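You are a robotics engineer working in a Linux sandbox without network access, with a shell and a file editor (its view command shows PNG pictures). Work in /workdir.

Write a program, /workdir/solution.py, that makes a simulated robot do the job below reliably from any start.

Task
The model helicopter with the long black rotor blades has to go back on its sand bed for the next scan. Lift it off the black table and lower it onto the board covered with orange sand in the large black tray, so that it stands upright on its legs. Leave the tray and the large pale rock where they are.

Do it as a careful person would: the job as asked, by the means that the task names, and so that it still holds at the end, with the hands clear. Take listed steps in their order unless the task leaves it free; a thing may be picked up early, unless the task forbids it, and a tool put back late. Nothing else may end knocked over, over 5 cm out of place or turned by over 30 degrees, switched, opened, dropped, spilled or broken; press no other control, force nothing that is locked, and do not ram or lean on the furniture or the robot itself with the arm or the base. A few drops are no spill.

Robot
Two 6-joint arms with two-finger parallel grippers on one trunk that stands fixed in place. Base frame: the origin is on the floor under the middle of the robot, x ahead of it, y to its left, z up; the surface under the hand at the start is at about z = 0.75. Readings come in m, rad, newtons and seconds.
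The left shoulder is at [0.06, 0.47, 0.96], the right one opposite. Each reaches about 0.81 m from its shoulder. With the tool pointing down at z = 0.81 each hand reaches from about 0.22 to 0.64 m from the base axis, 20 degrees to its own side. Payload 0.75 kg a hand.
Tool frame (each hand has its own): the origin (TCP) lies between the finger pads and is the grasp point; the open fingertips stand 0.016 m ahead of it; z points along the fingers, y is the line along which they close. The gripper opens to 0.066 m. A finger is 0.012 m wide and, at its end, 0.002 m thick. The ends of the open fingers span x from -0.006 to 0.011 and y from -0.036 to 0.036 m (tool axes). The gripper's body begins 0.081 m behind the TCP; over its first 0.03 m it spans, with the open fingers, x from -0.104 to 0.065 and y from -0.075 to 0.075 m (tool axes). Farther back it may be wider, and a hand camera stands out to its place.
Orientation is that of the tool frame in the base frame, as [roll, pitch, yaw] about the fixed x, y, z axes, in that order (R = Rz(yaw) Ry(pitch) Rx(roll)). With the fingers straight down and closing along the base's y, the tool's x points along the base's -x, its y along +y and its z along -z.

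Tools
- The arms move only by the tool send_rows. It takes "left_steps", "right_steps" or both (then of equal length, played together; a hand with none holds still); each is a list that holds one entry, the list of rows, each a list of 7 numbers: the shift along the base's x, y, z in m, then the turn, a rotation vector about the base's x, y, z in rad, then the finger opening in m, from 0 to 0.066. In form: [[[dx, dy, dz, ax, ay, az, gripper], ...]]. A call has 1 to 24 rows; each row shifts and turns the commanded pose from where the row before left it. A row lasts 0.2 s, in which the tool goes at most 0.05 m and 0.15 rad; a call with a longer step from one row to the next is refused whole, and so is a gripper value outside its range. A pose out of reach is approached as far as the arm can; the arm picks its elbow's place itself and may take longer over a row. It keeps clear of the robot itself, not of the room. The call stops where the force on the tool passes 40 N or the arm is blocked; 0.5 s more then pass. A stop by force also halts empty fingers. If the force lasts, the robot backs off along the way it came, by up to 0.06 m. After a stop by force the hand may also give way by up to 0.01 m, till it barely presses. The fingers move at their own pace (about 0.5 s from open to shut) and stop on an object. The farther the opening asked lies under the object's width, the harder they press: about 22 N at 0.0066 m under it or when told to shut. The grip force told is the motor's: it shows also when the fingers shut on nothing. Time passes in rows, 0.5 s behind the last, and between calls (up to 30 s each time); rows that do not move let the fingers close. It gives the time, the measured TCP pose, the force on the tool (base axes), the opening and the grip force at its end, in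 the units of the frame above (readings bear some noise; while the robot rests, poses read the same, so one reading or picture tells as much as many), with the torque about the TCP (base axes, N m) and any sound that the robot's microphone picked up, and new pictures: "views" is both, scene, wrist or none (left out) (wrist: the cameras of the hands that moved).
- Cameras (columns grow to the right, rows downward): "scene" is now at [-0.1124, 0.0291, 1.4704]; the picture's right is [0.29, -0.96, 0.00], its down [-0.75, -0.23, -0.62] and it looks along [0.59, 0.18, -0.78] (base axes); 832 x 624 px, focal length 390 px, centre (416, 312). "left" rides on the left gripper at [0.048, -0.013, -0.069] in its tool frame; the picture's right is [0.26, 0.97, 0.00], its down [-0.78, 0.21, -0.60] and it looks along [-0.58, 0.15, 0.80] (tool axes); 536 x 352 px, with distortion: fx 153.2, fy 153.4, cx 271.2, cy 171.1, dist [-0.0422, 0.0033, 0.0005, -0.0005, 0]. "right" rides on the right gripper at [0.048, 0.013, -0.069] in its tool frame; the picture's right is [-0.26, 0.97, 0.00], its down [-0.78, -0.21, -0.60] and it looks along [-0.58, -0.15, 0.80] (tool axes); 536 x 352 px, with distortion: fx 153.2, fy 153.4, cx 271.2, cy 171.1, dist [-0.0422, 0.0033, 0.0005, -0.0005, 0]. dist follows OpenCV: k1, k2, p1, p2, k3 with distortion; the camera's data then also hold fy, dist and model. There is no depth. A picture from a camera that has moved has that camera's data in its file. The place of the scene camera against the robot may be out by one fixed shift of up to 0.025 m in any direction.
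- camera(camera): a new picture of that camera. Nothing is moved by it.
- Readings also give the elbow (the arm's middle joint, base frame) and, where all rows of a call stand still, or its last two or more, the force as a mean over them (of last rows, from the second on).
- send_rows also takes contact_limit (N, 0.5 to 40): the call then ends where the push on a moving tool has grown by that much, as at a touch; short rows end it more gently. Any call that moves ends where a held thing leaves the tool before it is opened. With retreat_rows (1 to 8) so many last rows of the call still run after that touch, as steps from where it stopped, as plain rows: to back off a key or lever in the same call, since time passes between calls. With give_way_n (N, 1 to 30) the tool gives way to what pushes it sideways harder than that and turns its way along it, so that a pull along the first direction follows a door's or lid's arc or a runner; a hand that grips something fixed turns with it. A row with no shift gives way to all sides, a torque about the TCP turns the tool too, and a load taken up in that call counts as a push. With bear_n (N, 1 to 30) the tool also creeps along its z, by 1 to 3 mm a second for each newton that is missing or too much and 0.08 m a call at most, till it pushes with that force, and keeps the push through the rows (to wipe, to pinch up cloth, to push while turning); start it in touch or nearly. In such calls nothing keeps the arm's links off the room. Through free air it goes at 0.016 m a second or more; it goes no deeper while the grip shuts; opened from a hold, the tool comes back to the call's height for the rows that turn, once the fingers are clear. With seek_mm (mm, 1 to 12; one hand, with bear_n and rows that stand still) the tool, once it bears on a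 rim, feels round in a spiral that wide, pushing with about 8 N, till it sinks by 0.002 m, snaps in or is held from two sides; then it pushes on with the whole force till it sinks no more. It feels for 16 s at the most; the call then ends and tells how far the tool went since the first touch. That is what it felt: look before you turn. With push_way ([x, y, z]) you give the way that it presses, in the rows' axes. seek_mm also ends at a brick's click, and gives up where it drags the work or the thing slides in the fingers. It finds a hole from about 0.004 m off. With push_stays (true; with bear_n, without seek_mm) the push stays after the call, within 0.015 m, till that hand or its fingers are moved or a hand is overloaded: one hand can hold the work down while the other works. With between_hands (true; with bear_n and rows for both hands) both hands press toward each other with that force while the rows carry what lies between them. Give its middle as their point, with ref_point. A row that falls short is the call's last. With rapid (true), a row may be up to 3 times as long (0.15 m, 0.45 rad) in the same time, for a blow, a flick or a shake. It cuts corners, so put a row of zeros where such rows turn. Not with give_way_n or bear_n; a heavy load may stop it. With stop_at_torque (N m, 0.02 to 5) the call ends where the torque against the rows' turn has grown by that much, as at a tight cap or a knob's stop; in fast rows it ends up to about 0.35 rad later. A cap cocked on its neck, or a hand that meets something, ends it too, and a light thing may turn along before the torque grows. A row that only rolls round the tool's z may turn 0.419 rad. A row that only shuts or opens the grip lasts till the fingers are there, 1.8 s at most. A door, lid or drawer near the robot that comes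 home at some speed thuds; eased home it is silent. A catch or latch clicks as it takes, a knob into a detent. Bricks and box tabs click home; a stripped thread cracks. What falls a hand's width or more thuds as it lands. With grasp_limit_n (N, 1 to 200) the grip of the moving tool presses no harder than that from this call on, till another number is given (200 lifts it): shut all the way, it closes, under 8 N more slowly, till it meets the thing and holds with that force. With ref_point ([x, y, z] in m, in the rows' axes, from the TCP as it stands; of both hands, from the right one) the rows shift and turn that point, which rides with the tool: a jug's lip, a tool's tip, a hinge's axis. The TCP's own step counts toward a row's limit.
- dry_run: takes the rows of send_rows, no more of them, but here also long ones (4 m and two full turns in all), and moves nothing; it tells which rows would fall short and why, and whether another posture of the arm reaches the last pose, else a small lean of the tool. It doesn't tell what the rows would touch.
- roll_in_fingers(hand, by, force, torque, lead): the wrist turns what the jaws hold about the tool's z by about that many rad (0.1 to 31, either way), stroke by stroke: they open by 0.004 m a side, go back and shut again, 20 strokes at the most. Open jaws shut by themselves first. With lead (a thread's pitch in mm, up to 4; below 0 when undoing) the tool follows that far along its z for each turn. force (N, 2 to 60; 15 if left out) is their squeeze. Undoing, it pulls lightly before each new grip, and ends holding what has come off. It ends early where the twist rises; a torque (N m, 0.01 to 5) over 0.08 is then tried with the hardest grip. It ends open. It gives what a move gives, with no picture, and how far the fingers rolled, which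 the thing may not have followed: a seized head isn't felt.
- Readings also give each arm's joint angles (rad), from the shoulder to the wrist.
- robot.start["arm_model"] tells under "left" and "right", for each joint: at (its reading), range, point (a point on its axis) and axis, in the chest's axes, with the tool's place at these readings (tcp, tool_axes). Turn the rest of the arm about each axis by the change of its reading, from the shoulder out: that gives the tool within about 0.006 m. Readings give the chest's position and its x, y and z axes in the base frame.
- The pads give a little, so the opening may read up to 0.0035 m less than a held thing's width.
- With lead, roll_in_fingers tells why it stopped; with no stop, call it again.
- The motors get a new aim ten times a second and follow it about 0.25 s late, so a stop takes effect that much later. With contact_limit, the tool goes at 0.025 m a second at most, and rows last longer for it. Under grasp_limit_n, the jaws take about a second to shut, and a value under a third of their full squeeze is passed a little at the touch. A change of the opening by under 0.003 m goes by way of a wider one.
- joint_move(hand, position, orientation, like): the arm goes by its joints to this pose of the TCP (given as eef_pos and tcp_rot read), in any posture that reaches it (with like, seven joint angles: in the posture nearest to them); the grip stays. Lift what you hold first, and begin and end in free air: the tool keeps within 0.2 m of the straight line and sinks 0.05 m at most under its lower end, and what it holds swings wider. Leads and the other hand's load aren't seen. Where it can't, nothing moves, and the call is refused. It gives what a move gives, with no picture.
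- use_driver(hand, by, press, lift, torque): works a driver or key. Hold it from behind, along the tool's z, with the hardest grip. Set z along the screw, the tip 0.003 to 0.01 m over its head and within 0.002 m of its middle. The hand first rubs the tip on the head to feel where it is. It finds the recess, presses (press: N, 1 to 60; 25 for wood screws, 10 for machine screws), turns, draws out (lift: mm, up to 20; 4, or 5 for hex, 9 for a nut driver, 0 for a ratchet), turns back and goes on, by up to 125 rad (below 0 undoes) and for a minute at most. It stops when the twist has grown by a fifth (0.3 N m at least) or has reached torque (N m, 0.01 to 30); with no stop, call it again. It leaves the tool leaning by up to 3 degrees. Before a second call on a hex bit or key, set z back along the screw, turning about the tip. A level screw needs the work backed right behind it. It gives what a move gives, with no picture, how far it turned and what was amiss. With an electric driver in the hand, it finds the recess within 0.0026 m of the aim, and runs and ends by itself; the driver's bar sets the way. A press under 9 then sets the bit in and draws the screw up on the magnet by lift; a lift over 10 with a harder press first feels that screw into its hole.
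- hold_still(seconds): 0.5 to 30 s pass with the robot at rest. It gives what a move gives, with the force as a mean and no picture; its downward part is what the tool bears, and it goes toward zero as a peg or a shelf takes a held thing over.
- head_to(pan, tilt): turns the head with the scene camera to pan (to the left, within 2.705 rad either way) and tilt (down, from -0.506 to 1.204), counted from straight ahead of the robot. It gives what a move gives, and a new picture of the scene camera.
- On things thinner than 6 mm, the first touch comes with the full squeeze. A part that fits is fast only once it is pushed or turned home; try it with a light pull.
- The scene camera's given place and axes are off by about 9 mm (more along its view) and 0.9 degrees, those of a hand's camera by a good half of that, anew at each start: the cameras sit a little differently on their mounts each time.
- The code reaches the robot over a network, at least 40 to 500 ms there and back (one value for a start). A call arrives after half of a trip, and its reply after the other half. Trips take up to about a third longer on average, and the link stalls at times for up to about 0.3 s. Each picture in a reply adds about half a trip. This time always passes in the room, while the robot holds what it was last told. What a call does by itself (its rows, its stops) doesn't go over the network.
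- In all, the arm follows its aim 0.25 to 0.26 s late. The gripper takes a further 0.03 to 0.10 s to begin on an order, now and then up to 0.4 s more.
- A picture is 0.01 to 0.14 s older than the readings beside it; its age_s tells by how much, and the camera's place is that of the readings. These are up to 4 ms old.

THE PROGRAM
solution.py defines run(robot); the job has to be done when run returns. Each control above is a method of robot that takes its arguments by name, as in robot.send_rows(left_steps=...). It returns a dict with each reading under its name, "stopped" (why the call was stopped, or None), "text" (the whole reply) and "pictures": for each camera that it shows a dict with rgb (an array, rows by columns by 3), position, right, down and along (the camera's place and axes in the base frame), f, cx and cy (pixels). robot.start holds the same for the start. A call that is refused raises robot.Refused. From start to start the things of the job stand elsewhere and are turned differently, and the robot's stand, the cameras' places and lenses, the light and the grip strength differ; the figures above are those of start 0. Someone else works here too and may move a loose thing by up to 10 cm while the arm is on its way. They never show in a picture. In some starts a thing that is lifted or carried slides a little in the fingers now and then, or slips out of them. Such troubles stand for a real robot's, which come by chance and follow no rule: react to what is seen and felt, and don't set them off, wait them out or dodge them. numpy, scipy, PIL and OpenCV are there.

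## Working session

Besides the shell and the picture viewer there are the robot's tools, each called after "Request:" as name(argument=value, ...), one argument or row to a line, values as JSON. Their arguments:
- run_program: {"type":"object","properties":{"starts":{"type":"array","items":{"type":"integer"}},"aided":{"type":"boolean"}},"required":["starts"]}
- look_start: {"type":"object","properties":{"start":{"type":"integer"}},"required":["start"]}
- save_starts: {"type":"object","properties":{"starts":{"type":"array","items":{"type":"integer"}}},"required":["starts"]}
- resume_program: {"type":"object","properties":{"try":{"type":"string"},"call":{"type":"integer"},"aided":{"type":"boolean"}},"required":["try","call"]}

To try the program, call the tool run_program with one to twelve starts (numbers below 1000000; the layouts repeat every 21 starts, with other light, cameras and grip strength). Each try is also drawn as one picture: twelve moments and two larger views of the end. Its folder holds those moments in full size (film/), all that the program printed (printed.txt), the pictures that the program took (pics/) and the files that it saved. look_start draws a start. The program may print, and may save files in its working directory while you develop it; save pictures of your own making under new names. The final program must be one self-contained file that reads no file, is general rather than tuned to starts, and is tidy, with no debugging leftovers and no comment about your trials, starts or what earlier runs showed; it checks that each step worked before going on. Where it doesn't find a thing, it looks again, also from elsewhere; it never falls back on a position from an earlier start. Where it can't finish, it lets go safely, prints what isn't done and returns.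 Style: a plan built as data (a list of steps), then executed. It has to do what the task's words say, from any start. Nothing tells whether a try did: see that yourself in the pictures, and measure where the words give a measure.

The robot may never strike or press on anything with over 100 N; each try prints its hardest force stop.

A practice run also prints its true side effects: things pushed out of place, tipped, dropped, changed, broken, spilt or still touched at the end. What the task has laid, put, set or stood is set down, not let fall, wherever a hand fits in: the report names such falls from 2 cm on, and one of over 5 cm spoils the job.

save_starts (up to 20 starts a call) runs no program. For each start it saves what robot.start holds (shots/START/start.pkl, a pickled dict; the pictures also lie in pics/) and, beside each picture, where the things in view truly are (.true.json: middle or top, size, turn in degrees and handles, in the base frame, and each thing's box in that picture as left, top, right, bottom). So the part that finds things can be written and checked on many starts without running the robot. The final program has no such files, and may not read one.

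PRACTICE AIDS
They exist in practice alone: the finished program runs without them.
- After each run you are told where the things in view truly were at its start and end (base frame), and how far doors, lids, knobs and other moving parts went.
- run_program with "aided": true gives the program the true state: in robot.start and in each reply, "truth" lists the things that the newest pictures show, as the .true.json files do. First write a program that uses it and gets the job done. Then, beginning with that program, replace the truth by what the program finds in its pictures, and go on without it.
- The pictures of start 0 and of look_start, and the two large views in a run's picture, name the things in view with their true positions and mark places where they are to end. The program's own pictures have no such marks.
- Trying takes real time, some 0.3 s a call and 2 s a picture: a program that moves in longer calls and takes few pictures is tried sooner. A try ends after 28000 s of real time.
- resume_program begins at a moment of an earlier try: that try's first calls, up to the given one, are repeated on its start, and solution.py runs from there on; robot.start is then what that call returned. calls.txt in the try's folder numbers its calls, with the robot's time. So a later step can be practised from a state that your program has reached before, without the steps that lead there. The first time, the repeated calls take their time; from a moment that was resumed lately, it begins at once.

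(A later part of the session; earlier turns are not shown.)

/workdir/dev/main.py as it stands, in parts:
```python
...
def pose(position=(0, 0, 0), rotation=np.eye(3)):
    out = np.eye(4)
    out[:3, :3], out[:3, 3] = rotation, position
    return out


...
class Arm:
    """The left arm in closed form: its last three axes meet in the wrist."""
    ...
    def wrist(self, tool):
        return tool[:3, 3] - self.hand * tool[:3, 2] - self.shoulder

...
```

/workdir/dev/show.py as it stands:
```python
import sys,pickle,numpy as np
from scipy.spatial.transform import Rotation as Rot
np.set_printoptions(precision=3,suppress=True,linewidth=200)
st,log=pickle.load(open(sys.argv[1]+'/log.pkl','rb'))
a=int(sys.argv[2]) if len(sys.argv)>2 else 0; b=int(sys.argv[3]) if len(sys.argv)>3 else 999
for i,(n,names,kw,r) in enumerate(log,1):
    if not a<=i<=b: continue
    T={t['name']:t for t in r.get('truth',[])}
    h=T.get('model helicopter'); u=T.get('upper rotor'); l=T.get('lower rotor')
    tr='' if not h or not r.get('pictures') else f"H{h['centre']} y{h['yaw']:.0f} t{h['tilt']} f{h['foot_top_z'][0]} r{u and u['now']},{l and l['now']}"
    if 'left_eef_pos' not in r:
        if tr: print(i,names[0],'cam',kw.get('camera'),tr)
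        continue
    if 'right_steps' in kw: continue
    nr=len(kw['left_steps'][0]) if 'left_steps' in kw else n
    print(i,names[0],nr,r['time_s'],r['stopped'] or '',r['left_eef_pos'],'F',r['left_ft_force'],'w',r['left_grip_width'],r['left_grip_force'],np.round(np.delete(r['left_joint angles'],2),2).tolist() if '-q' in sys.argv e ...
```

```bash
cd /workdir && cat runs/008_start19/printed.txt; python dev/show.py runs/008_start19 15 140 -q | cut -c1-260
```

```text
Could not square it to the sand: the left hand stopped in row 5 (left hand): the force on the tool passed its limit at 40 N (the readings are from after the stop); the commanded pose is now the measured one
Could not lift it: the left hand stopped in row 3 (left hand): the force on the tool passed its limit at 40 N (the readings are from after the stop); the commanded pose is now the measured one
Could not check that it stands on the sand: it does not stand with all four feet on the sand
Could not square it to the sand: the left hand stopped in row 5 (left hand): the force on the tool passed its limit at 40 N (the readings are from after the stop); the commanded pose is now the measured one
Done: it stands with its feet 29 mm inside the sand's edge, leaning by 0.7 degrees.
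15 sink cam scene H[0.422, 0.323, 0.869] y-52 t0 f0.75 r0.0,-0.0
16 pinch 10 33.7  [0.4021, 0.3398, 0.9765] F [-9.2, 2.7, 3.1] w 0.0377 0.0 [-0.03, -0.06, 2.65, -0.94, -1.05, -0.99] 
17 pinch cam scene H[0.422, 0.323, 0.869] y-52 t0 f0.75 r0.0,-0.0
18 pinch 4 37.8  [0.403, 0.3394, 0.9761] F [-5.3, 1.1, 3.1] w 0.0026 31.7 [-0.03, -0.06, 2.64, -0.94, -1.05, -0.99] 
19 lift 12 40.9  [0.4009, 0.339, 1.0545] F [2.6, 0.8, -15.4] w 0.0025 31.7 [-0.03, -0.34, 2.54, -1.2, -0.85, -0.57] 
20 lift cam scene H[0.416, 0.323, 0.951] y-53 t2 f0.827 r-0.5,0.5
21 carry 13 45.0  [0.4487, 0.2054, 1.0504] F [-10.9, 7.3, -2.8] w 0.0025 32.1 [0.36, -0.02, 2.23, -1.02, -0.72, -0.66] 
22 carry cam scene H[0.459, 0.188, 0.946] y-64 t3 f0.819 r-0.5,0.5
23 carry 13 49.3  [0.4952, 0.0716, 1.0549] F [-14.0, 8.7, -3.7] w 0.0025 31.9 [0.55, 0.33, 1.73, -1.16, -0.68, -0.48] 
24 carry cam scene H[0.507, 0.05, 0.951] y-73 t1 f0.828 r1.3,-1.3
25 carry 13 53.3  [0.5442, -0.0637, 1.0499] F [-23.6, 17.7, -3.2] w 0.0025 31.7 [0.64, 0.87, 0.82, -1.62, -0.77, 0.09] 
26 carry cam scene H[0.547, -0.089, 0.95] y-88 t1 f0.828 r0.6,-0.6
27 aim cam scene H[0.547, -0.089, 0.95] y-88 t1 f0.828 r0.6,-0.6
28 aim 5 56.0 stopped in row 5 (left hand): the force on the tool passed its limit at 40 N (the readings are from after the stop); the commanded pose is now the measured one [0.5369, -0.0618, 1.0096] F [-17.4, 12.1, -3.7] w 0.0029 31.9 [0.65, 0.87, 0.93, -1.57
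29 lift 8 58.2  [0.5433, -0.0664, 1.0706] F [-3.1, 0.8, -11.7] w 0.0026 32.0 [0.65, 0.87, 0.73, -1.77, -0.78, 0.27] 
30 lift 3 59.6 stopped in row 3 (left hand): the force on the tool passed its limit at 40 N (the readings are from after the stop); the commanded pose is now the measured one [0.5379, -0.063, 1.0459] F [-9.9, 7.3, -4.0] w 0.0026 31.5 [0.65, 0.85, 0.82, -1.74, 
31 lower 3 60.9  [0.5378, -0.0631, 1.0459] F [5.1, -3.4, 2.5] w 0.0026 32.5 [0.65, 0.85, 0.82, -1.73, -0.78, 0.19] 
32 lower 3 62.1  [0.537, -0.0629, 1.0398] F [5.0, -2.1, 1.7] w 0.0026 32.4 [0.65, 0.85, 0.84, -1.71, -0.78, 0.16] 
33 lower 3 63.4  [0.5377, -0.0632, 1.0371] F [4.4, -1.4, 2.4] w 0.0026 32.1 [0.65, 0.86, 0.84, -1.7, -0.78, 0.15] 
34 lower 3 64.6  [0.5376, -0.0631, 1.0304] F [3.6, -1.7, 1.9] w 0.0026 31.8 [0.65, 0.86, 0.86, -1.68, -0.77, 0.12] 
35 lower 3 65.9  [0.5372, -0.0629, 1.0252] F [3.2, -1.6, 1.9] w 0.0026 32.0 [0.65, 0.86, 0.87, -1.66, -0.77, 0.1] 
36 lower 3 67.1  [0.5367, -0.0623, 1.0186] F [3.5, -1.5, 1.8] w 0.0026 32.0 [0.65, 0.86, 0.89, -1.64, -0.77, 0.07] 
37 lower 3 68.4  [0.5363, -0.0622, 1.0125] F [3.5, -1.9, 2.3] w 0.0026 32.4 [0.65, 0.87, 0.91, -1.62, -0.77, 0.04] 
38 lower 3 69.6  [0.5364, -0.0624, 1.0064] F [3.4, -1.9, 2.0] w 0.0026 32.0 [0.65, 0.87, 0.91, -1.61, -0.77, 0.02] 
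39 lower 3 70.9  [0.5356, -0.0619, 1.0014] F [3.2, -2.9, 2.7] w 0.0026 32.1 [0.65, 0.88, 0.92, -1.59, -0.77, -0.0] 
40 lower 3 72.2  [0.5359, -0.062, 0.998] F [3.7, -2.1, 2.8] w 0.0026 31.9 [0.65, 0.88, 0.93, -1.57, -0.77, -0.02] 
41 lower 3 73.5  [0.5363, -0.0624, 0.9965] F [-1.9, 2.5, 3.8] w 0.0026 32.2 [0.65, 0.88, 0.93, -1.56, -0.77, -0.04] 
42 lower 3 74.8  [0.5365, -0.0621, 0.995] F [5.6, -2.5, 5.8] w 0.0026 32.3 [0.65, 0.89, 0.94, -1.53, -0.77, -0.06] 
43 lower 3 76.0  [0.5366, -0.0621, 0.9938] F [3.1, -2.7, 6.7] w 0.0026 32.0 [0.65, 0.89, 0.95, -1.52, -0.77, -0.08] 
44 lower 1 76.9  [0.5362, -0.0619, 0.9927] F [-6.4, 6.7, 4.2] w 0.0028 32.2 [0.65, 0.89, 0.95, -1.52, -0.77, -0.08] 
45 release 4 78.5  [0.5356, -0.0616, 0.9897] F [-12.1, 9.8, 1.7] w 0.0297 0.0 [0.65, 0.89, 0.95, -1.55, -0.76, -0.05] 
46 withdraw 5 80.2  [0.5325, -0.0462, 0.9942] F [19.6, -17.8, -4.2] w 0.0297 0.0 [0.63, 0.83, 1.04, -1.52, -0.79, -0.09] 
47 withdraw 7 82.3  [0.5297, -0.0123, 1.0033] F [20.2, -14.2, -3.3] w 0.0297 0.0 [0.58, 0.74, 1.19, -1.48, -0.84, -0.17] 
48 withdraw 7 84.3  [0.5236, 0.0204, 1.0084] F [18.2, -10.9, -4.6] w 0.0297 0.0 [0.53, 0.65, 1.33, -1.46, -0.89, -0.24] 
49 withdraw 10 87.2  [0.5284, 0.0185, 1.1115] F [2.7, -2.0, -6.3] w 0.0297 0.1 [0.53, 0.56, 1.14, -1.67, -0.88, 0.11] 
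50 withdraw 8 89.5  [0.4525, 0.0637, 1.1864] F [15.0, -11.0, 3.8] w 0.0297 0.1 [0.53, 0.21, 1.44, -1.72, -0.88, 0.18] 
52 clear_view joint_move 94.6  [0.3054, 0.5621, 1.1903] F [3.5, 0.0, -4.7] w 0.0297 0.1 [-0.36, -0.22, 1.36, -0.0, 2.02, -0.36] 
53 clear_view head_to 95.8  [0.3042, 0.5617, 1.1914] F [0.0, -0.6, -8.1] w 0.0297 0.1 [-0.36, -0.22, 1.35, -0.0, 2.03, -0.36] H[0.542, -0.084, 0.893] y-86 t1 f0.771 rNone,None
54 find_helicopter cam scene H[0.542, -0.084, 0.893] y-86 t1 f0.771 rNone,None
55 find_bed cam scene H[0.542, -0.084, 0.893] y-86 t1 f0.771 rNone,None
56 measure joint_move 104.1  [0.5148, 0.0041, 1.1452] F [-16.4, 12.2, -4.4] w 0.0297 0.0 [0.59, 0.49, 1.16, -1.69, -0.75, 0.13] 
57 measure 4 105.5  [0.5215, 0.0064, 1.1045] F [1.4, -2.2, 4.9] w 0.0377 0.1 [0.57, 0.53, 1.23, -1.57, -0.77, -0.04] 
58 measure cam left H[0.542, -0.084, 0.892] y-86 t1 f0.771 r2.6,-2.6
59 measure 3 107.6  [0.5443, -0.0052, 1.1142] F [-18.5, 12.2, -3.6] w 0.0377 0.1 [0.57, 0.63, 1.02, -1.7, -0.78, 0.17] 
60 measure cam left H[0.542, -0.083, 0.892] y-86 t0 f0.771 r2.6,-2.6
61 measure cam scene H[0.542, -0.083, 0.892] y-86 t0 f0.771 r2.6,-2.6
62 sink 11 112.2  [0.5191, 0.0089, 1.0074] F [2.7, -1.4, 4.2] w 0.0377 0.0 [0.58, 0.62, 1.4, -1.33, -0.77, -0.36] 
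63 sink 2 113.2  [0.521, 0.0034, 1.0104] F [-15.8, 10.6, 1.2] w 0.0377 0.0 [0.58, 0.64, 1.37, -1.33, -0.77, -0.34] 
64 sink cam scene H[0.542, -0.083, 0.892] y-86 t0 f0.771 r2.6,-2.6
65 pinch 10 116.7  [0.5325, -0.0664, 0.9982] F [-16.1, 15.3, 2.8] w 0.0377 0.0 [0.7, 0.8, 1.1, -1.34, -0.57, -0.26] 
66 pinch cam scene H[0.542, -0.083, 0.892] y-86 t0 f0.772 r2.6,-2.5
67 pinch 4 120.9  [0.5327, -0.0674, 0.995] F [-14.3, 13.3, 0.8] w 0.0027 32.4 [0.7, 0.8, 1.1, -1.34, -0.57, -0.26] 
68 lift 10 123.5  [0.5348, -0.0704, 1.04] F [2.3, -1.7, -12.9] w 0.0026 31.8 [0.7, 0.76, 1.0, -1.61, -0.55, 0.05] 
69 lift 4 125.0  [0.5325, -0.0682, 1.0573] F [14.2, -13.1, -9.7] w 0.0026 32.0 [0.7, 0.74, 1.0, -1.62, -0.55, 0.07] 
70 lift cam scene H[0.54, -0.082, 0.954] y-86 t2 f0.829 r2.5,-2.5
71 carry 2 126.8  [0.5335, -0.0697, 1.0764] F [-18.9, 14.1, -4.4] w 0.0026 32.3 [0.7, 0.74, 0.96, -1.62, -0.56, 0.08] 
72 carry cam scene H[0.543, -0.087, 0.974] y-87 t1 f0.853 r2.4,-2.4
73 carry 3 128.9  [0.5362, -0.0673, 1.0603] F [2.2, -3.2, 1.9] w 0.0026 32.2 [0.7, 0.75, 0.99, -1.56, -0.57, -0.0] 
74 carry cam scene H[0.546, -0.084, 0.958] y-87 t1 f0.837 r2.4,-2.4
75 carry 2 130.7  [0.5421, -0.0739, 1.0583] F [-20.1, 15.9, -2.8] w 0.0026 31.8 [0.69, 0.8, 0.91, -1.6, -0.58, 0.06] 
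76 carry cam scene H[0.549, -0.093, 0.957] y-88 t0 f0.836 r2.3,-2.2
77 aim cam scene H[0.549, -0.093, 0.957] y-88 t0 f0.836 r2.3,-2.2
78 aim 5 133.9  [0.5423, -0.0748, 1.0363] F [2.3, -1.6, 2.0] w 0.0026 32.5 [0.69, 0.82, 0.94, -1.51, -0.59, -0.05] 
79 aim cam scene H[0.552, -0.093, 0.934] y-88 t0 f0.814 r2.3,-2.2
80 aim 3 135.9  [0.5434, -0.0693, 1.0235] F [22.7, -21.1, -8.7] w 0.0026 31.9 [0.68, 0.82, 0.97, -1.5, -0.6, -0.06] 
81 aim cam scene H[0.55, -0.086, 0.921] y-88 t1 f0.798 r2.3,-2.2
82 aim 4 138.2  [0.5435, -0.0736, 1.0365] F [2.7, -0.7, -12.6] w 0.0026 32.3 [0.69, 0.82, 0.95, -1.51, -0.58, -0.05] 
83 aim cam scene H[0.553, -0.091, 0.935] y-87 t0 f0.815 r2.3,-2.2
84 lower 3 140.4  [0.5416, -0.0717, 1.0245] F [12.7, -9.8, -3.5] w 0.0026 31.8 [0.69, 0.82, 0.99, -1.46, -0.58, -0.11] 
85 lower 3 141.6  [0.5416, -0.0714, 1.022] F [10.7, -7.6, -1.6] w 0.0026 32.2 [0.69, 0.82, 1.0, -1.43, -0.58, -0.15] 
86 lower 3 142.9  [0.5413, -0.071, 1.0209] F [6.5, -7.0, 0.0] w 0.0026 31.6 [0.69, 0.82, 1.0, -1.41, -0.58, -0.17] 
87 lower 3 144.1  [0.5398, -0.0713, 1.0196] F [-0.4, -0.2, 0.2] w 0.0026 32.4 [0.69, 0.82, 1.01, -1.4, -0.59, -0.19] 
88 lower 3 145.4  [0.5401, -0.0709, 1.0168] F [3.5, -2.0, 2.1] w 0.0026 32.0 [0.69, 0.82, 1.02, -1.37, -0.6, -0.22] 
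89 lower 1 146.2  [0.5391, -0.0709, 1.0138] F [-16.6, 15.1, -2.6] w 0.0026 31.7 [0.69, 0.82, 1.02, -1.4, -0.6, -0.19] 
90 check_landing cam scene H[0.549, -0.089, 0.912] y-87 t0 f0.792 r2.3,-2.3
91 release 4 149.7  [0.5385, -0.0708, 1.0104] F [-6.5, 5.9, 0.8] w 0.0302 1.0 [0.69, 0.83, 1.02, -1.41, -0.6, -0.18] 
92 withdraw 5 151.3  [0.5356, -0.0563, 1.02] F [21.6, -19.5, -9.2] w 0.03 1.7 [0.68, 0.77, 1.1, -1.37, -0.62, -0.23] 
93 withdraw 7 153.4  [0.5244, -0.0233, 1.0231] F [19.3, -16.6, -8.8] w 0.03 2.1 [0.64, 0.66, 1.3, -1.29, -0.67, -0.35] 
94 withdraw 7 155.5  [0.5144, 0.0103, 1.0291] F [17.6, -13.8, -8.6] w 0.03 2.1 [0.59, 0.56, 1.45, -1.27, -0.72, -0.4] 
95 withdraw 8 157.8  [0.5172, 0.008, 1.1093] F [1.1, 0.1, -12.3] w 0.03 1.9 [0.59, 0.48, 1.3, -1.52, -0.7, -0.06] 
96 withdraw 8 160.0  [0.4642, 0.0449, 1.188] F [18.2, -12.2, -1.1] w 0.03 1.4 [0.59, 0.21, 1.45, -1.66, -0.69, 0.11] 
98 clear_view joint_move 165.0  [0.306, 0.5613, 1.1914] F [4.0, -0.4, -3.4] w 0.0293 0.0 [-0.35, -0.21, 1.35, -0.01, 2.03, -0.36] 
99 clear_view head_to 166.1  [0.3058, 0.5613, 1.1917] F [4.5, 0.4, -2.7] w 0.0293 0.0 [-0.35, -0.21, 1.35, -0.01, 2.03, -0.36] H[0.466, 0.533, 0.869] y33 t0 f0.75 r23.4,-92.8
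100 inspect cam scene H[0.466, 0.533, 0.869] y33 t0 f0.75 r23.4,-92.8
101 inspect cam scene H[0.466, 0.533, 0.869] y33 t0 f0.75 r23.4,-92.8
102 release 4 176.3  [0.3051, 0.5615, 1.1933] F [5.4, 0.5, 0.5] w 0.0293 0.0 [-0.35, -0.21, 1.35, -0.01, 2.03, -0.36] 
103 withdraw 2 177.3  [0.3051, 0.5614, 1.1934] F [5.2, 0.4, 0.5] w 0.0293 0.1 [-0.35, -0.22, 1.35, -0.01, 2.03, -0.36] 
104 withdraw 2 178.4  [0.305, 0.5614, 1.1935] F [5.0, 1.0, 1.2] w 0.0293 0.1 [-0.35, -0.22, 1.35, -0.01, 2.03, -0.36] 
106 clear_view 2 180.5  [0.2967, 0.5588, 1.2029] F [1.1, -1.7, -7.8] w 0.0377 0.1 [-0.36, -0.25, 1.35, 0.0, 2.03, -0.36] 
107 clear_view head_to 181.7  [0.2967, 0.5588, 1.2033] F [1.6, -1.0, -7.3] w 0.0377 0.2 [-0.36, -0.25, 1.34, 0.0, 2.03, -0.36] H[0.466, 0.533, 0.869] y33 t0 f0.75 r23.4,-92.8
108 find_helicopter cam scene H[0.466, 0.533, 0.869] y33 t0 f0.75 r23.4,-92.8
109 find_bed cam scene H[0.466, 0.533, 0.869] y33 t0 f0.75 r23.4,-92.8
110 measure joint_move 192.1  [0.3678, 0.6382, 1.1138] F [0.9, 1.7, 4.3] w 0.0377 0.1 [-1.07, 0.14, 1.95, 1.47, 1.89, 2.71] 
111 measure 4 193.6  [0.3776, 0.6477, 1.0688] F [0.7, 3.3, 4.8] w 0.0377 0.0 [-1.06, 0.26, 1.98, 1.46, 1.87, 2.6] 
112 measure cam left H[0.466, 0.533, 0.869] y33 t0 f0.75 r23.4,-92.8
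113 measure 3 197.2  [0.4011, 0.642, 1.0678] F [-8.0, -10.0, 1.3] w 0.0377 0.2 [-1.0, 0.28, 1.92, 1.45, 1.82, 2.68] 
114 measure cam left H[0.466, 0.533, 0.869] y33 t0 f0.75 r23.4,-92.8
115 measure cam scene H[0.466, 0.533, 0.869] y33 t0 f0.75 r23.4,-92.8
116 sink 11 201.6  [0.3882, 0.6169, 0.9645] F [-0.1, 3.4, 4.2] w 0.0377 0.1 [-0.99, 0.46, 2.09, 1.38, 1.75, 2.34] 
117 sink cam scene H[0.466, 0.533, 0.869] y33 t0 f0.75 r23.4,-92.8
118 pinch 10 205.1  [0.434, 0.5673, 0.9688] F [6.8, 10.2, -8.5] w 0.0377 0.1 [-0.8, 0.42, 2.12, 1.52, 1.64, 2.35] 
119 pinch cam scene H[0.466, 0.533, 0.869] y33 t0 f0.75 r23.4,-92.8
120 pinch 4 209.2  [0.4341, 0.5663, 0.9691] F [0.5, 3.6, 0.6] w 0.0025 32.3 [-0.79, 0.42, 2.12, 1.52, 1.64, 2.34] 
121 lift 12 212.2  [0.4363, 0.5672, 1.043] F [-0.4, -1.6, -13.3] w 0.0026 32.6 [-0.79, 0.23, 2.07, 1.53, 1.64, 2.59] 
122 lift 2 213.3  [0.4345, 0.5652, 1.0496] F [11.6, 8.9, -9.3] w 0.0026 32.2 [-0.79, 0.21, 2.08, 1.54, 1.65, 2.6] 
123 lift cam scene H[0.465, 0.537, 0.954] y34 t2 f0.829 r24.6,-94.1
124 carry 19 218.6  [0.4649, 0.3628, 1.0502] F [-12.8, -0.1, -1.4] w 0.0026 31.5 [-0.21, 0.12, 2.22, 1.83, 1.37, 2.52] 
125 carry cam scene H[0.491, 0.329, 0.955] y24 t2 f0.829 r25.0,-94.5
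126 carry 19 225.4  [0.4979, 0.1588, 1.0449] F [-13.2, 5.1, -0.6] w 0.0026 31.9 [0.32, 0.34, 1.91, 2.07, 1.09, 2.5] 
127 carry cam scene H[0.518, 0.122, 0.95] y13 t2 f0.824 r24.9,-94.4
128 carry 19 230.7  [0.5343, -0.0518, 1.0403] F [-20.3, 17.2, -1.4] w 0.0026 31.9 [0.63, 0.84, 1.04, 1.97, 0.86, 2.8] 
129 carry cam scene H[0.547, -0.095, 0.948] y1 t1 f0.826 r23.9,-93.4
130 aim cam scene H[0.547, -0.095, 0.948] y1 t1 f0.827 r23.9,-93.4
131 aim 5 234.9 stopped in row 5 (left hand): the force on the tool passed its limit at 40 N (the readings are from after the stop); the commanded pose is now the measured one [0.5227, -0.0477, 1.0082] F [-13.0, 10.3, -2.2] w 0.0026 31.8 [0.64, 0.84, 1.14, 2.0
132 lift 10 237.6  [0.5295, -0.0526, 1.0747] F [0.4, -0.8, -14.2] w 0.0026 32.2 [0.64, 0.78, 1.0, 1.85, 0.82, 2.97] 
133 lift 3 238.8  [0.5229, -0.0476, 1.0764] F [24.4, -19.3, -7.0] w 0.0026 32.3 [0.64, 0.74, 1.07, 1.87, 0.83, 2.95] 
134 lift cam scene H[0.53, -0.088, 0.983] y1 t3 f0.854 r24.1,-93.5
135 carry 3 240.9  [0.5241, -0.046, 1.0662] F [-1.0, -0.1, 1.8] w 0.0026 32.5 [0.64, 0.76, 1.1, 1.93, 0.84, 2.86] 
136 carry cam scene H[0.534, -0.087, 0.972] y1 t2 f0.848 r24.2,-93.6
137 carry 3 244.6  [0.5306, -0.0477, 1.0533] F [-19.9, 13.1, -0.9] w 0.0026 32.6 [0.63, 0.8, 1.08, 1.96, 0.85, 2.82] 
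138 carry cam scene H[0.543, -0.09, 0.961] y2 t1 f0.839 r24.2,-93.7
139 carry 2 246.4  [0.5363, -0.0492, 1.0499] F [-20.6, 14.8, -2.0] w 0.0026 31.8 [0.63, 0.83, 1.04, 1.96, 0.85, 2.8] 
140 carry cam scene H[0.55, -0.092, 0.957] y2 t1 f0.836 r24.2,-93.7
```

View /workdir/runs/008_start19/film.png

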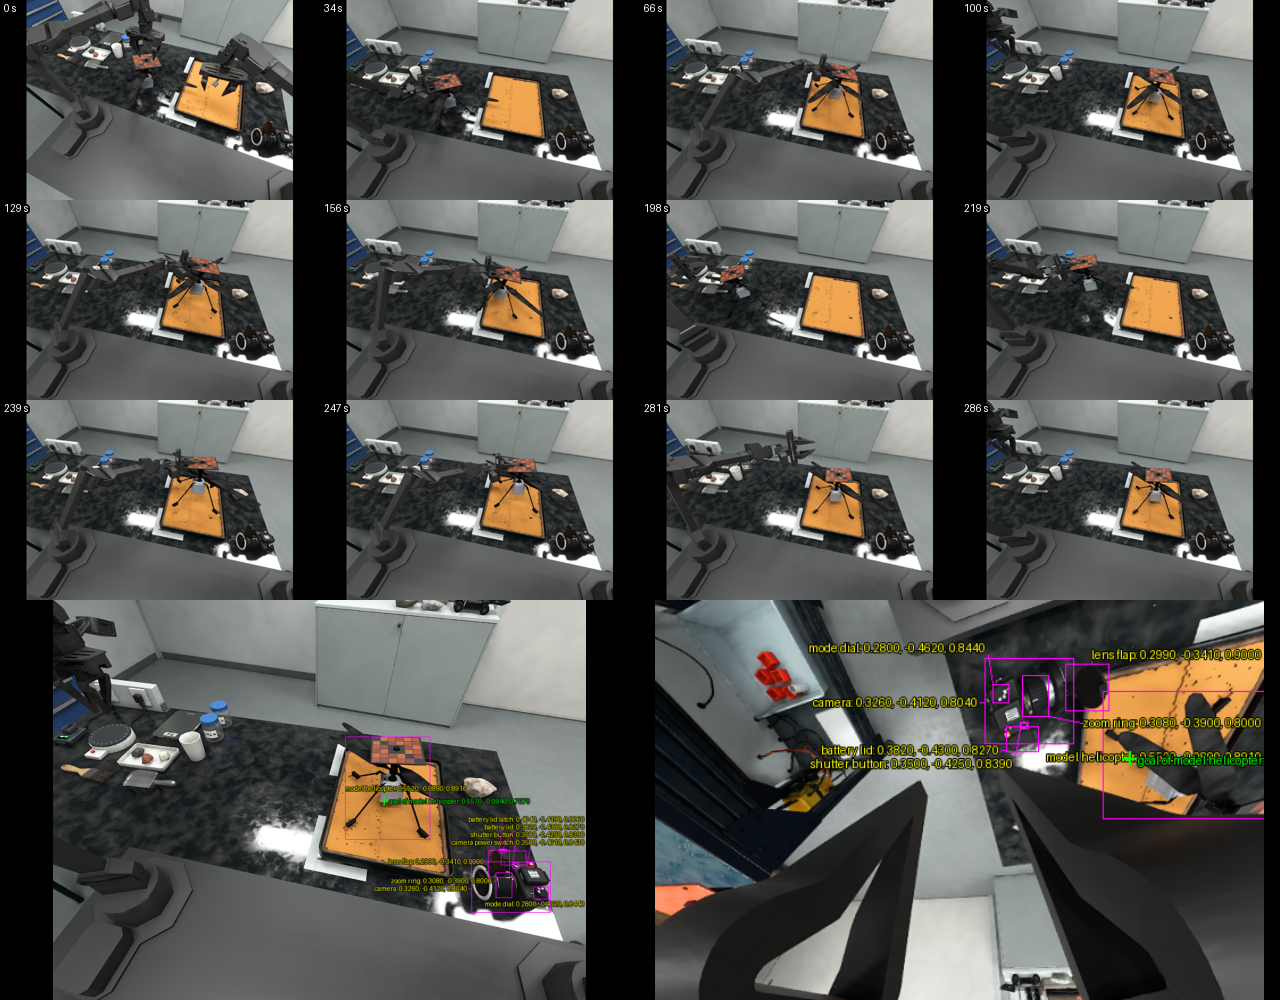

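```bash
cd /workdir && grep -n -i "thud\|sound" runs/008_start19/calls.txt | head; cat > dev/land.py <<'E'
import sys,pickle,glob,numpy as np
sys.path.insert(0,'dev')
from scipy.spatial.transform import Rotation as Rot
import main as M
for d in sorted(sum([glob.glob('runs/'+p+'*') for p in sys.argv[1:]],[])):
    st,log=pickle.load(open(d+'/log.pkl','rb'))
    arm=M.Arm(st); pz=None; rows=[]; last=None
    fr=[]
    for i,(n,names,kw,r) in enumerate(log,1):
        if 'left_eef_pos' not in r or 'right_steps' in kw: continue
        z=r['left_eef_pos'][2]
        T=M.pose(r['left_eef_pos'],Rot.from_euler('xyz',r['left_tcp_rot']).as_matrix())
        w=arm.wrist(T); dd=np.linalg.norm(w); h=arm.upper*np.sqrt(max(1-(dd/(arm.upper+arm.fore))**2,0))
        if dd>0.5 and n=='send_rows': fr.append(np.dot(r['left_ft_force'],w/dd)*h)
        if names[0]=='pinch': pz=z
        if names[0]=='lower': rows.append(f"{1000*(z-pz):.0f}/{r['left_ft_force'][2]:.1f}")
        if names[0] in('release',): rows.append(f"| rel {1000*(z-pz):.0f} g{r['left_grip_force']}")
        if names[0] in('withdraw',): rows.append(f"g{r['left_grip_force']}")
    print(d[5:],'Fr*h %.1f %.1f'%(min(fr),max(fr)),' '.join(rows))
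E
python dev/land.py 006 007 008
```

```text
006_start0 Fr*h -2.9 -2.9 
006_start2 Fr*h -2.9 3.5 
007_start0 Fr*h -3.4 3.7 47/2.2 41/2.3 35/2.4 29/3.1 24/3.2 21/3.5 19/5.6 18/7.0 17/8.9 16/9.9 15/3.2 | rel 13 g0.0 g0.0 g0.2 g0.1 g0.2
007_start13 Fr*h -3.2 3.6 52/-3.4 52/-1.1 50/0.8 47/3.1 40/3.9 34/1.7 29/2.9 27/5.6 24/5.2 22/6.4 21/1.2 | rel 20 g0.2 g0.1 g0.1 g0.0 g0.0
007_start4 Fr*h -2.9 3.4 52/1.2 48/2.4 42/0.8 35/1.7 32/1.5 30/4.2 28/4.8 27/8.3 27/7.8 25/3.8 | rel 25 g0.0 g0.0 g0.1 g0.0 g0.0
007_start5 Fr*h -3.2 3.4 50/1.5 43/2.3 37/0.9 30/1.7 27/2.7 24/3.0 22/5.7 21/8.1 20/9.0 20/10.1 20/4.4 | rel 21 g0.0 g0.0 g0.1 g0.1 g0.1
007_start7 Fr*h -3.0 3.3 39/0.4 32/2.2 26/1.8 24/3.5 22/5.0 22/7.3 21/9.8 21/3.4 | rel 18 g0.0 g0.2 g0.0 g0.0 g0.0 | rel 228 g0.0 22/1.9 16/1.2 10/1.8 5/2.3 2/3.9 1/4.9 -0/6.8 -2/7.4 -3/9.8 -4/3.6 | rel -6 g0.0 g0.2 g0.0 g0.1 g0.2
007_start8 Fr*h -3.5 3.9 55/0.5 48/2.1 43/1.3 35/1.9 33/2.3 30/4.4 28/5.1 27/6.4 27/1.1 | rel 27 g0.1 g0.1 g0.1 g0.1 g0.1
008_start10 Fr*h -3.2 3.6 57/1.1 52/2.2 46/3.2 41/2.2 35/1.6 31/3.8 29/4.2 27/6.3 25/8.3 24/9.7 24/4.2 | rel 25 g0.1 g0.1 g0.0 g0.1 g0.1 g0.0
008_start11 Fr*h -3.2 3.7 45/1.3 41/2.5 36/2.1 29/2.4 24/2.6 22/4.1 21/6.2 20/6.6 19/8.6 17/3.1 | rel 16 g0.1 g0.1 g0.0 g0.1 g0.2 g0.1
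008_start12 Fr*h -3.6 3.7 55/1.8 48/2.7 42/1.6 37/2.4 31/2.0 27/3.6 26/5.0 23/5.7 22/7.8 21/9.6 19/3.5 | rel 21 g0.1 g0.1 g0.1 g0.0 g0.0 g0.1
008_start14 Fr*h -3.2 3.6 37/2.3 31/2.0 24/2.4 22/3.7 19/5.2 18/6.1 17/6.7 16/0.9 | rel 16 g0.0 g0.0 g0.0 g0.0 g0.0 g0.1Traceback (most recent call last):
  File "/workdir/dev/land.py", line 17, in <module>
    if names[0] in('release',): rows.append(f"| rel {1000*(z-pz):.0f} g{r['left_grip_force']}")
                                                           ~^~~
TypeError: unsupported operand type(s) for -: 'float' and 'NoneType'
```

```bash
cd /workdir && cat runs/008_start15/printed.txt; python dev/show.py runs/008_start15 1 45 | cut -c1-220; sed -n 88,101p runs/008_start19/calls.txt | cut -c1-300
```

```text
Could not measure its panel against the hand: the helicopter has moved
Done: it stands with its feet 39 mm inside the sand's edge, leaning by 0.8 degrees.
4 clear_view 6 9.7  [0.4438, 0.3196, 1.0977] F [-15.7, 5.6, -10.4] w 0.0383 0.0  
5 clear_view 14 13.2  [0.2999, 0.5617, 1.2075] F [1.3, -0.6, -7.8] w 0.0383 0.2  
6 clear_view head_to 14.5  [0.2997, 0.5617, 1.2079] F [3.4, -0.1, -5.5] w 0.0383 0.1  H[0.557, 0.335, 0.869] y132 t0 f0.75 r0.0,None
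7 find_helicopter cam scene H[0.557, 0.335, 0.869] y132 t0 f0.75 r0.0,None
8 find_bed cam scene H[0.557, 0.335, 0.869] y132 t0 f0.75 r0.0,None
9 measure joint_move 23.7  [0.4131, 0.3934, 1.1144] F [2.1, -2.6, 5.8] w 0.0383 0.1  
10 measure 4 25.1  [0.4277, 0.4057, 1.0659] F [-3.9, -3.4, 4.8] w 0.0383 0.0  
11 measure cam left H[0.557, 0.335, 0.869] y132 t0 f0.75 r0.0,-0.0
12 measure 4 27.2  [0.4539, 0.4312, 1.0755] F [-9.0, -7.1, 2.3] w 0.0383 0.0  
13 measure cam left H[0.557, 0.335, 0.869] y132 t0 f0.75 r0.0,-0.0
14 measure 2 28.9  [0.4562, 0.4228, 1.0638] F [1.0, 1.5, 8.1] w 0.0383 0.1  
15 measure cam left H[0.557, 0.335, 0.869] y132 t0 f0.75 r0.0,-0.0
16 measure 2 30.6  [0.4626, 0.4134, 1.0562] F [-1.4, 0.3, 6.4] w 0.0383 0.2  
17 measure cam left H[0.557, 0.335, 0.869] y132 t0 f0.75 r0.0,-0.0
18 release 4 34.5  [0.4625, 0.4126, 1.056] F [-2.0, 0.0, 5.9] w 0.0298 0.1  
19 withdraw 6 36.3  [0.4641, 0.4127, 1.1148] F [1.7, 0.1, -10.3] w 0.0298 0.1  
20 withdraw 6 38.2  [0.4651, 0.4129, 1.1794] F [2.7, 3.0, -9.3] w 0.0298 0.1  
22 clear_view joint_move 43.7  [0.2992, 0.5598, 1.1975] F [-8.2, -4.6, -12.9] w 0.0298 0.1  
23 clear_view head_to 44.8  [0.2995, 0.56, 1.1978] F [-8.8, -3.4, -11.8] w 0.0298 0.2  H[0.557, 0.335, 0.869] y132 t0 f0.75 r0.0,None
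24 find_helicopter cam scene H[0.557, 0.335, 0.869] y132 t0 f0.75 r0.0,None
25 find_bed cam scene H[0.557, 0.335, 0.869] y132 t0 f0.75 r0.0,None
26 measure joint_move 51.5  [0.4155, 0.3955, 1.1057] F [12.6, 6.1, -4.3] w 0.0298 0.1  
27 measure 4 52.9  [0.4247, 0.4037, 1.0742] F [1.2, -1.9, 7.4] w 0.0381 0.1  
28 measure cam left H[0.557, 0.335, 0.869] y132 t0 f0.75 r0.0,-0.0
29 measure 4 55.0  [0.4551, 0.4317, 1.0754] F [-9.7, -6.5, 1.6] w 0.0381 0.0  
30 measure cam left H[0.557, 0.335, 0.869] y132 t0 f0.75 r0.0,-0.0
31 measure cam scene H[0.557, 0.335, 0.869] y132 t0 f0.75 r0.0,-0.0
32 sink 11 59.4  [0.459, 0.4211, 0.9636] F [-9.1, -2.2, 8.1] w 0.0381 0.0  
33 sink cam scene H[0.557, 0.335, 0.869] y132 t0 f0.75 r0.0,-0.0
34 pinch 10 62.8  [0.5069, 0.3688, 0.9689] F [-10.7, 1.0, 5.9] w 0.0381 0.1  
35 pinch cam scene H[0.557, 0.335, 0.869] y132 t0 f0.75 r0.0,-0.0
36 pinch 4 66.8  [0.5084, 0.369, 0.9681] F [-4.4, 0.0, 2.3] w 0.0023 32.3  
37 lift 12 69.8  [0.5096, 0.3673, 1.0455] F [2.7, -0.6, -13.7] w 0.0028 32.0  
38 lift 2 70.8  [0.5074, 0.3681, 1.0459] F [15.4, 0.7, -13.2] w 0.0025 32.0  
39 lift cam scene H[0.557, 0.33, 0.948] y129 t0 f0.827 r24.3,33.0
40 carry 13 74.8  [0.5245, 0.2374, 1.0516] F [-13.2, 2.8, -0.3] w 0.0025 31.8  
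41 carry cam scene H[0.565, 0.189, 0.954] y116 t1 f0.832 r24.2,33.0
42 carry 13 78.8  [0.5367, 0.1001, 1.0465] F [-15.3, 8.1, -0.9] w 0.0025 31.9  
43 carry cam scene H[0.564, 0.043, 0.949] y103 t1 f0.827 r23.8,32.9
44 carry 12 82.5  [0.5522, -0.0346, 1.0449] F [-21.6, 16.1, -2.2] w 0.0025 31.9  
45 carry cam scene H[0.566, -0.095, 0.947] y89 t0 f0.827 r22.5,32.9
88 145.4 s send_rows
89 146.2 s send_rows
90 146.4 s camera
91 149.7 s send_rows
92 151.3 s send_rows
93 153.4 s send_rows
94 155.5 s send_rows
95 157.8 s send_rows
96 160.0 s send_rows
97 161.1 s send_rows
98 165.0 s joint_move
99 166.1 s head_to
100 166.4 s camera
101 174.7 s camera
```

```bash
cd /workdir && sed -i "s/if names\[0\] in('release',): rows/if names[0] in('release',) and pz: rows/" dev/land.py && python dev/land.py 008_start15 008_start19 008_start6 008_start9; cat dev/t7.py; python dev/t7.py runs/008_start15 | head -30
```

```text
008_start15 Fr*h -3.4 3.6 g0.1 g0.1 53/3.1 46/2.4 40/3.5 33/1.1 28/2.3 25/5.1 24/6.7 22/7.5 21/10.7 20/4.0 | rel 21 g0.1 g0.0 g0.0 g0.1 g0.0 g0.1
008_start19 Fr*h -3.3 3.8 70/2.5 64/1.7 61/2.4 54/1.9 49/1.9 42/1.8 36/2.3 30/2.0 25/2.7 22/2.8 20/3.8 19/5.8 18/6.7 17/4.2 | rel 14 g0.0 g0.0 g0.0 g0.0 g0.1 g0.1 29/-3.5 27/-1.6 26/0.0 25/0.2 22/2.1 19/-2.6 | rel 15 g1.0 g1.7 g2.1 g2.1 g1.9 g1.4 | rel 198 g0.0 g0.1 g0.1 49/2.3 45/1.8 40/1.7 31/1.0 26/2.0 21/2.5 19/3.3 16/4.8 15/6.6 14/8.5 14/3.2 | rel 13 g0.0 g0.1 g0.1 g0.0 g0.2 g0.0
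008_start6 Fr*h -2.8 3.7 49/2.4 42/1.4 34/2.5 29/2.7 24/2.4 23/5.0 22/5.3 20/7.2 19/7.9 17/3.3 | rel 17 g0.0 g0.0 g0.2 g0.2 g0.2 g0.0
008_start9 Fr*h -3.1 3.7 50/2.3 43/2.5 37/2.4 31/2.1 26/1.5 24/2.9 21/4.4 19/6.7 18/9.3 18/3.5 | rel 17 g0.0 g0.0 g0.1 g0.1 g0.1 g0.2
import sys,pickle; sys.path.insert(0,'dev')
from main import *
np.set_printoptions(precision=1,suppress=True,linewidth=200)
st,log=pickle.load(open(sys.argv[1]+'/log.pkl','rb'))
for i,(n,names,kw,r) in enumerate(log,1):
    for c,p in r.get('pictures',{}).items():
        h=[t for t in r.get('truth',[]) if t['name']=='model helicopter']
        if not h or c=='right': continue
        h=h[0]; P=standing_panel(*h['centre'][:2],h['centre'][2]-0.119,np.radians(h['yaw']))
        v=View({**p,'rgb':cv2.imdecode(p['rgb'],1)}); f=panel_near(v,P)
        print(i,names[0],c,None if f is None else ((f[:3,3]-P[:3,3])*1e3,np.degrees(turn_between(P,f)),round(float(panel_quality(v,f)),2)))
6 clear_view scene (array([-26. , -16. ,  -0.4]), array([ 0.1,  0.6, -0.5]), 0.96)
7 find_helicopter scene (array([-26. , -16. ,  -0.5]), array([ 0.1,  0.6, -0.5]), 0.96)
8 find_bed scene (array([-25.9, -16. ,  -0.6]), array([ 0.1,  0.6, -0.5]), 0.96)
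11 measure left (array([-0.3,  7.5,  1. ]), array([-0.6,  0.1, -0.6]), 0.91)
13 measure left (array([ 15.6, -11.2,  -8.1]), array([-2.8, -2.8,  1.1]), 0.92)
15 measure left (array([ 20.5, -16. ,  -9.6]), array([-3.7, -2.7,  0.7]), 0.89)
17 measure left (array([11.5, -3.6, -4.8]), array([ 2.7, -0.4,  1.8]), 0.73)
23 clear_view scene (array([-25.9, -16. ,  -0.6]), array([ 0.1,  0.6, -0.5]), 0.96)
24 find_helicopter scene (array([-25.6, -15.9,  -0.8]), array([ 0.1,  0.6, -0.5]), 0.96)
25 find_bed scene (array([-25.8, -15.9,  -0.7]), array([ 0.1,  0.6, -0.5]), 0.96)
28 measure left (array([ 0.1,  8.9, -0.5]), array([-0.3,  0.4, -0.4]), 0.93)
30 measure left (array([ 21.9, -17.6, -14.3]), array([-3.2, -4.5,  4.3]), 0.88)
31 measure scene (array([-25.8, -15.9,  -0.7]), array([ 0.1,  0.6, -0.5]), 0.96)
33 sink scene (array([-25.6, -15.8,  -0.8]), array([ 0.1,  0.6, -0.5]), 0.96)
35 pinch scene (array([-26.2, -16.1,  -0.3]), array([ 0.2,  0.6, -0.5]), 0.62)
39 lift scene (array([-24.7, -15.8,  -4.2]), array([ 0.4,  0.2, -0.1]), 0.93)
41 carry scene (array([-26.1, -11.7,  -4.7]), array([-0.1, -0.1, -0. ]), 0.93)
43 carry scene (array([-27.6,  -6.9,  -3.5]), array([-0.4,  0. , -0.5]), 0.94)
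45 carry scene (array([-27.8,  -4.5,  -4.4]), array([-0. ,  0.2,  0.1]), 0.94)
46 aim scene (array([-28. ,  -4.7,  -4.3]), array([-0. ,  0.1,  0.1]), 0.94)
48 aim scene (array([-30.1,  -4.9,  -2.7]), array([ 0.8,  0.2, -0.2]), 0.94)
59 check_landing scene (array([-29.4,  -2.6,  -2.5]), array([-0.7,  0.2, -0.2]), 0.94)
68 clear_view scene (array([-29.7,  -5.1,  -2. ]), array([ 0.6,  0.5, -0.3]), 0.97)
69 inspect scene (array([-29.2,  -5.2,  -2.3]), array([ 0.6,  0.5, -0.3]), 0.97)
70 inspect scene (array([-29.4,  -5.1,  -2.2]), array([ 0.7,  0.5, -0.2]), 0.97)
```

```bash
cd /workdir && ls runs/008_start15/pics | grep png | tr '\n' ' '; cat dev/mont.py; python dev/show.py runs/008_start15 9 39 -q | cut -c1-200 | grep -v cam
```

```text
000_left.png 000_right.png 000_scene.png 008_scene.png 009_scene.png 010_scene.png 014_left.png 016_left.png 018_left.png 021_left.png 029_scene.png 030_scene.png 031_scene.png 034_left.png 037_left.png 038_scene.png 040_scene.png 042_scene.png 047_scene.png 049_scene.png 051_scene.png 053_scene.png 054_scene.png 056_scene.png 069_scene.png 080_scene.png 081_scene.png 082_scene.png import sys,cv2,numpy as np
# mont.py out cols scale gamma flip crop(x0,y0,x1,y1|-) files...
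out,cols,sc,g,flip,crop=sys.argv[1:7]; cols=int(cols); sc=float(sc); ims=[]
for f in sys.argv[7:]:
    im=cv2.imread(f)
    if crop!='-':
        x0,y0,x1,y1=map(int,crop.split(',')); im=im[y0:y1,x0:x1]
    if flip=='1': im=im[::-1,::-1]
    im=(255*(im/255.)**float(g)).astype('uint8')
    im=cv2.resize(im,None,fx=sc,fy=sc,interpolation=cv2.INTER_CUBIC if sc>1 else cv2.INTER_AREA)
    cv2.putText(im,'/'.join(x for x in f.split('/') if x not in('runs','pics','film'))[:-4],(5,16),0,0.5,(0,255,0),1); ims.append(im)
h=max(i.shape[0] for i in ims); w=max(i.shape[1] for i in ims)
ims=[cv2.copyMakeBorder(i,0,h-i.shape[0],0,w-i.shape[1],0) for i in ims]
while len(ims)%cols: ims.append(ims[0]*0)
cv2.imwrite(out,np.vstack([np.hstack(ims[i:i+cols]) for i in range(0,len(ims),cols)]))
9 measure joint_move 23.7  [0.4131, 0.3934, 1.1144] F [2.1, -2.6, 5.8] w 0.0383 0.1 [-0.28, -0.3, 2.46, -1.18, -1.2, -0.79] 
10 measure 4 25.1  [0.4277, 0.4057, 1.0659] F [-3.9, -3.4, 4.8] w 0.0383 0.0 [-0.32, -0.12, 2.48, -1.17, -1.29, -0.93] 
12 measure 4 27.2  [0.4539, 0.4312, 1.0755] F [-9.0, -7.1, 2.3] w 0.0383 0.0 [-0.38, -0.02, 2.36, -1.18, -1.34, -0.93] 
14 measure 2 28.9  [0.4562, 0.4228, 1.0638] F [1.0, 1.5, 8.1] w 0.0383 0.1 [-0.33, 0.02, 2.39, -1.1, -1.36, -1.02] 
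16 measure 2 30.6  [0.4626, 0.4134, 1.0562] F [-1.4, 0.3, 6.4] w 0.0383 0.2 [-0.29, 0.06, 2.4, -1.04, -1.37, -1.07] 
18 release 4 34.5  [0.4625, 0.4126, 1.056] F [-2.0, 0.0, 5.9] w 0.0298 0.1 [-0.28, 0.06, 2.4, -1.03, -1.37, -1.07] 
19 withdraw 6 36.3  [0.4641, 0.4127, 1.1148] F [1.7, 0.1, -10.3] w 0.0298 0.1 [-0.28, -0.09, 2.32, -1.08, -1.27, -0.89] 
20 withdraw 6 38.2  [0.4651, 0.4129, 1.1794] F [2.7, 3.0, -9.3] w 0.0298 0.1 [-0.28, -0.21, 2.2, -1.16, -1.16, -0.66] 
22 clear_view joint_move 43.7  [0.2992, 0.5598, 1.1975] F [-8.2, -4.6, -12.9] w 0.0298 0.1 [-0.36, -0.24, 1.36, -0.0, 2.03, -0.36] 
23 clear_view head_to 44.8  [0.2995, 0.56, 1.1978] F [-8.8, -3.4, -11.8] w 0.0298 0.2 [-0.36, -0.24, 1.35, -0.0, 2.03, -0.36] H[0.557, 0.335, 0.869] y132 t0 f0.75 r0.0,None
26 measure joint_move 51.5  [0.4155, 0.3955, 1.1057] F [12.6, 6.1, -4.3] w 0.0298 0.1 [-0.29, -0.27, 2.46, 1.94, 1.21, 2.36] 
27 measure 4 52.9  [0.4247, 0.4037, 1.0742] F [1.2, -1.9, 7.4] w 0.0381 0.1 [-0.31, -0.15, 2.48, 1.99, 1.27, 2.21] 
29 measure 4 55.0  [0.4551, 0.4317, 1.0754] F [-9.7, -6.5, 1.6] w 0.0381 0.0 [-0.37, -0.02, 2.36, 1.96, 1.34, 2.22] 
32 sink 11 59.4  [0.459, 0.4211, 0.9636] F [-9.1, -2.2, 8.1] w 0.0381 0.0 [-0.33, 0.35, 2.42, 2.06, 1.5, 1.82] 
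34 pinch 10 62.8  [0.5069, 0.3688, 0.9689] F [-10.7, 1.0, 5.9] w 0.0381 0.1 [-0.08, 0.38, 2.33, 2.38, 1.38, 1.78] 
36 pinch 4 66.8  [0.5084, 0.369, 0.9681] F [-4.4, 0.0, 2.3] w 0.0023 32.3 [-0.08, 0.38, 2.32, 2.38, 1.36, 1.79] 
37 lift 12 69.8  [0.5096, 0.3673, 1.0455] F [2.7, -0.6, -13.7] w 0.0028 32.0 [-0.07, 0.12, 2.29, 2.3, 1.15, 2.0] 
38 lift 2 70.8  [0.5074, 0.3681, 1.0459] F [15.4, 0.7, -13.2] w 0.0025 32.0 [-0.08, 0.12, 2.3, 2.31, 1.16, 2.0] 
```

```bash
cd /workdir/runs/008_start15/pics && python ../../../dev/mont.py /workdir/pics/m.png 3 0.9 0.7 0 - 014_left.png 016_left.png 018_left.png 021_left.png 034_left.png 037_left.png
```

```text
(no output)
```

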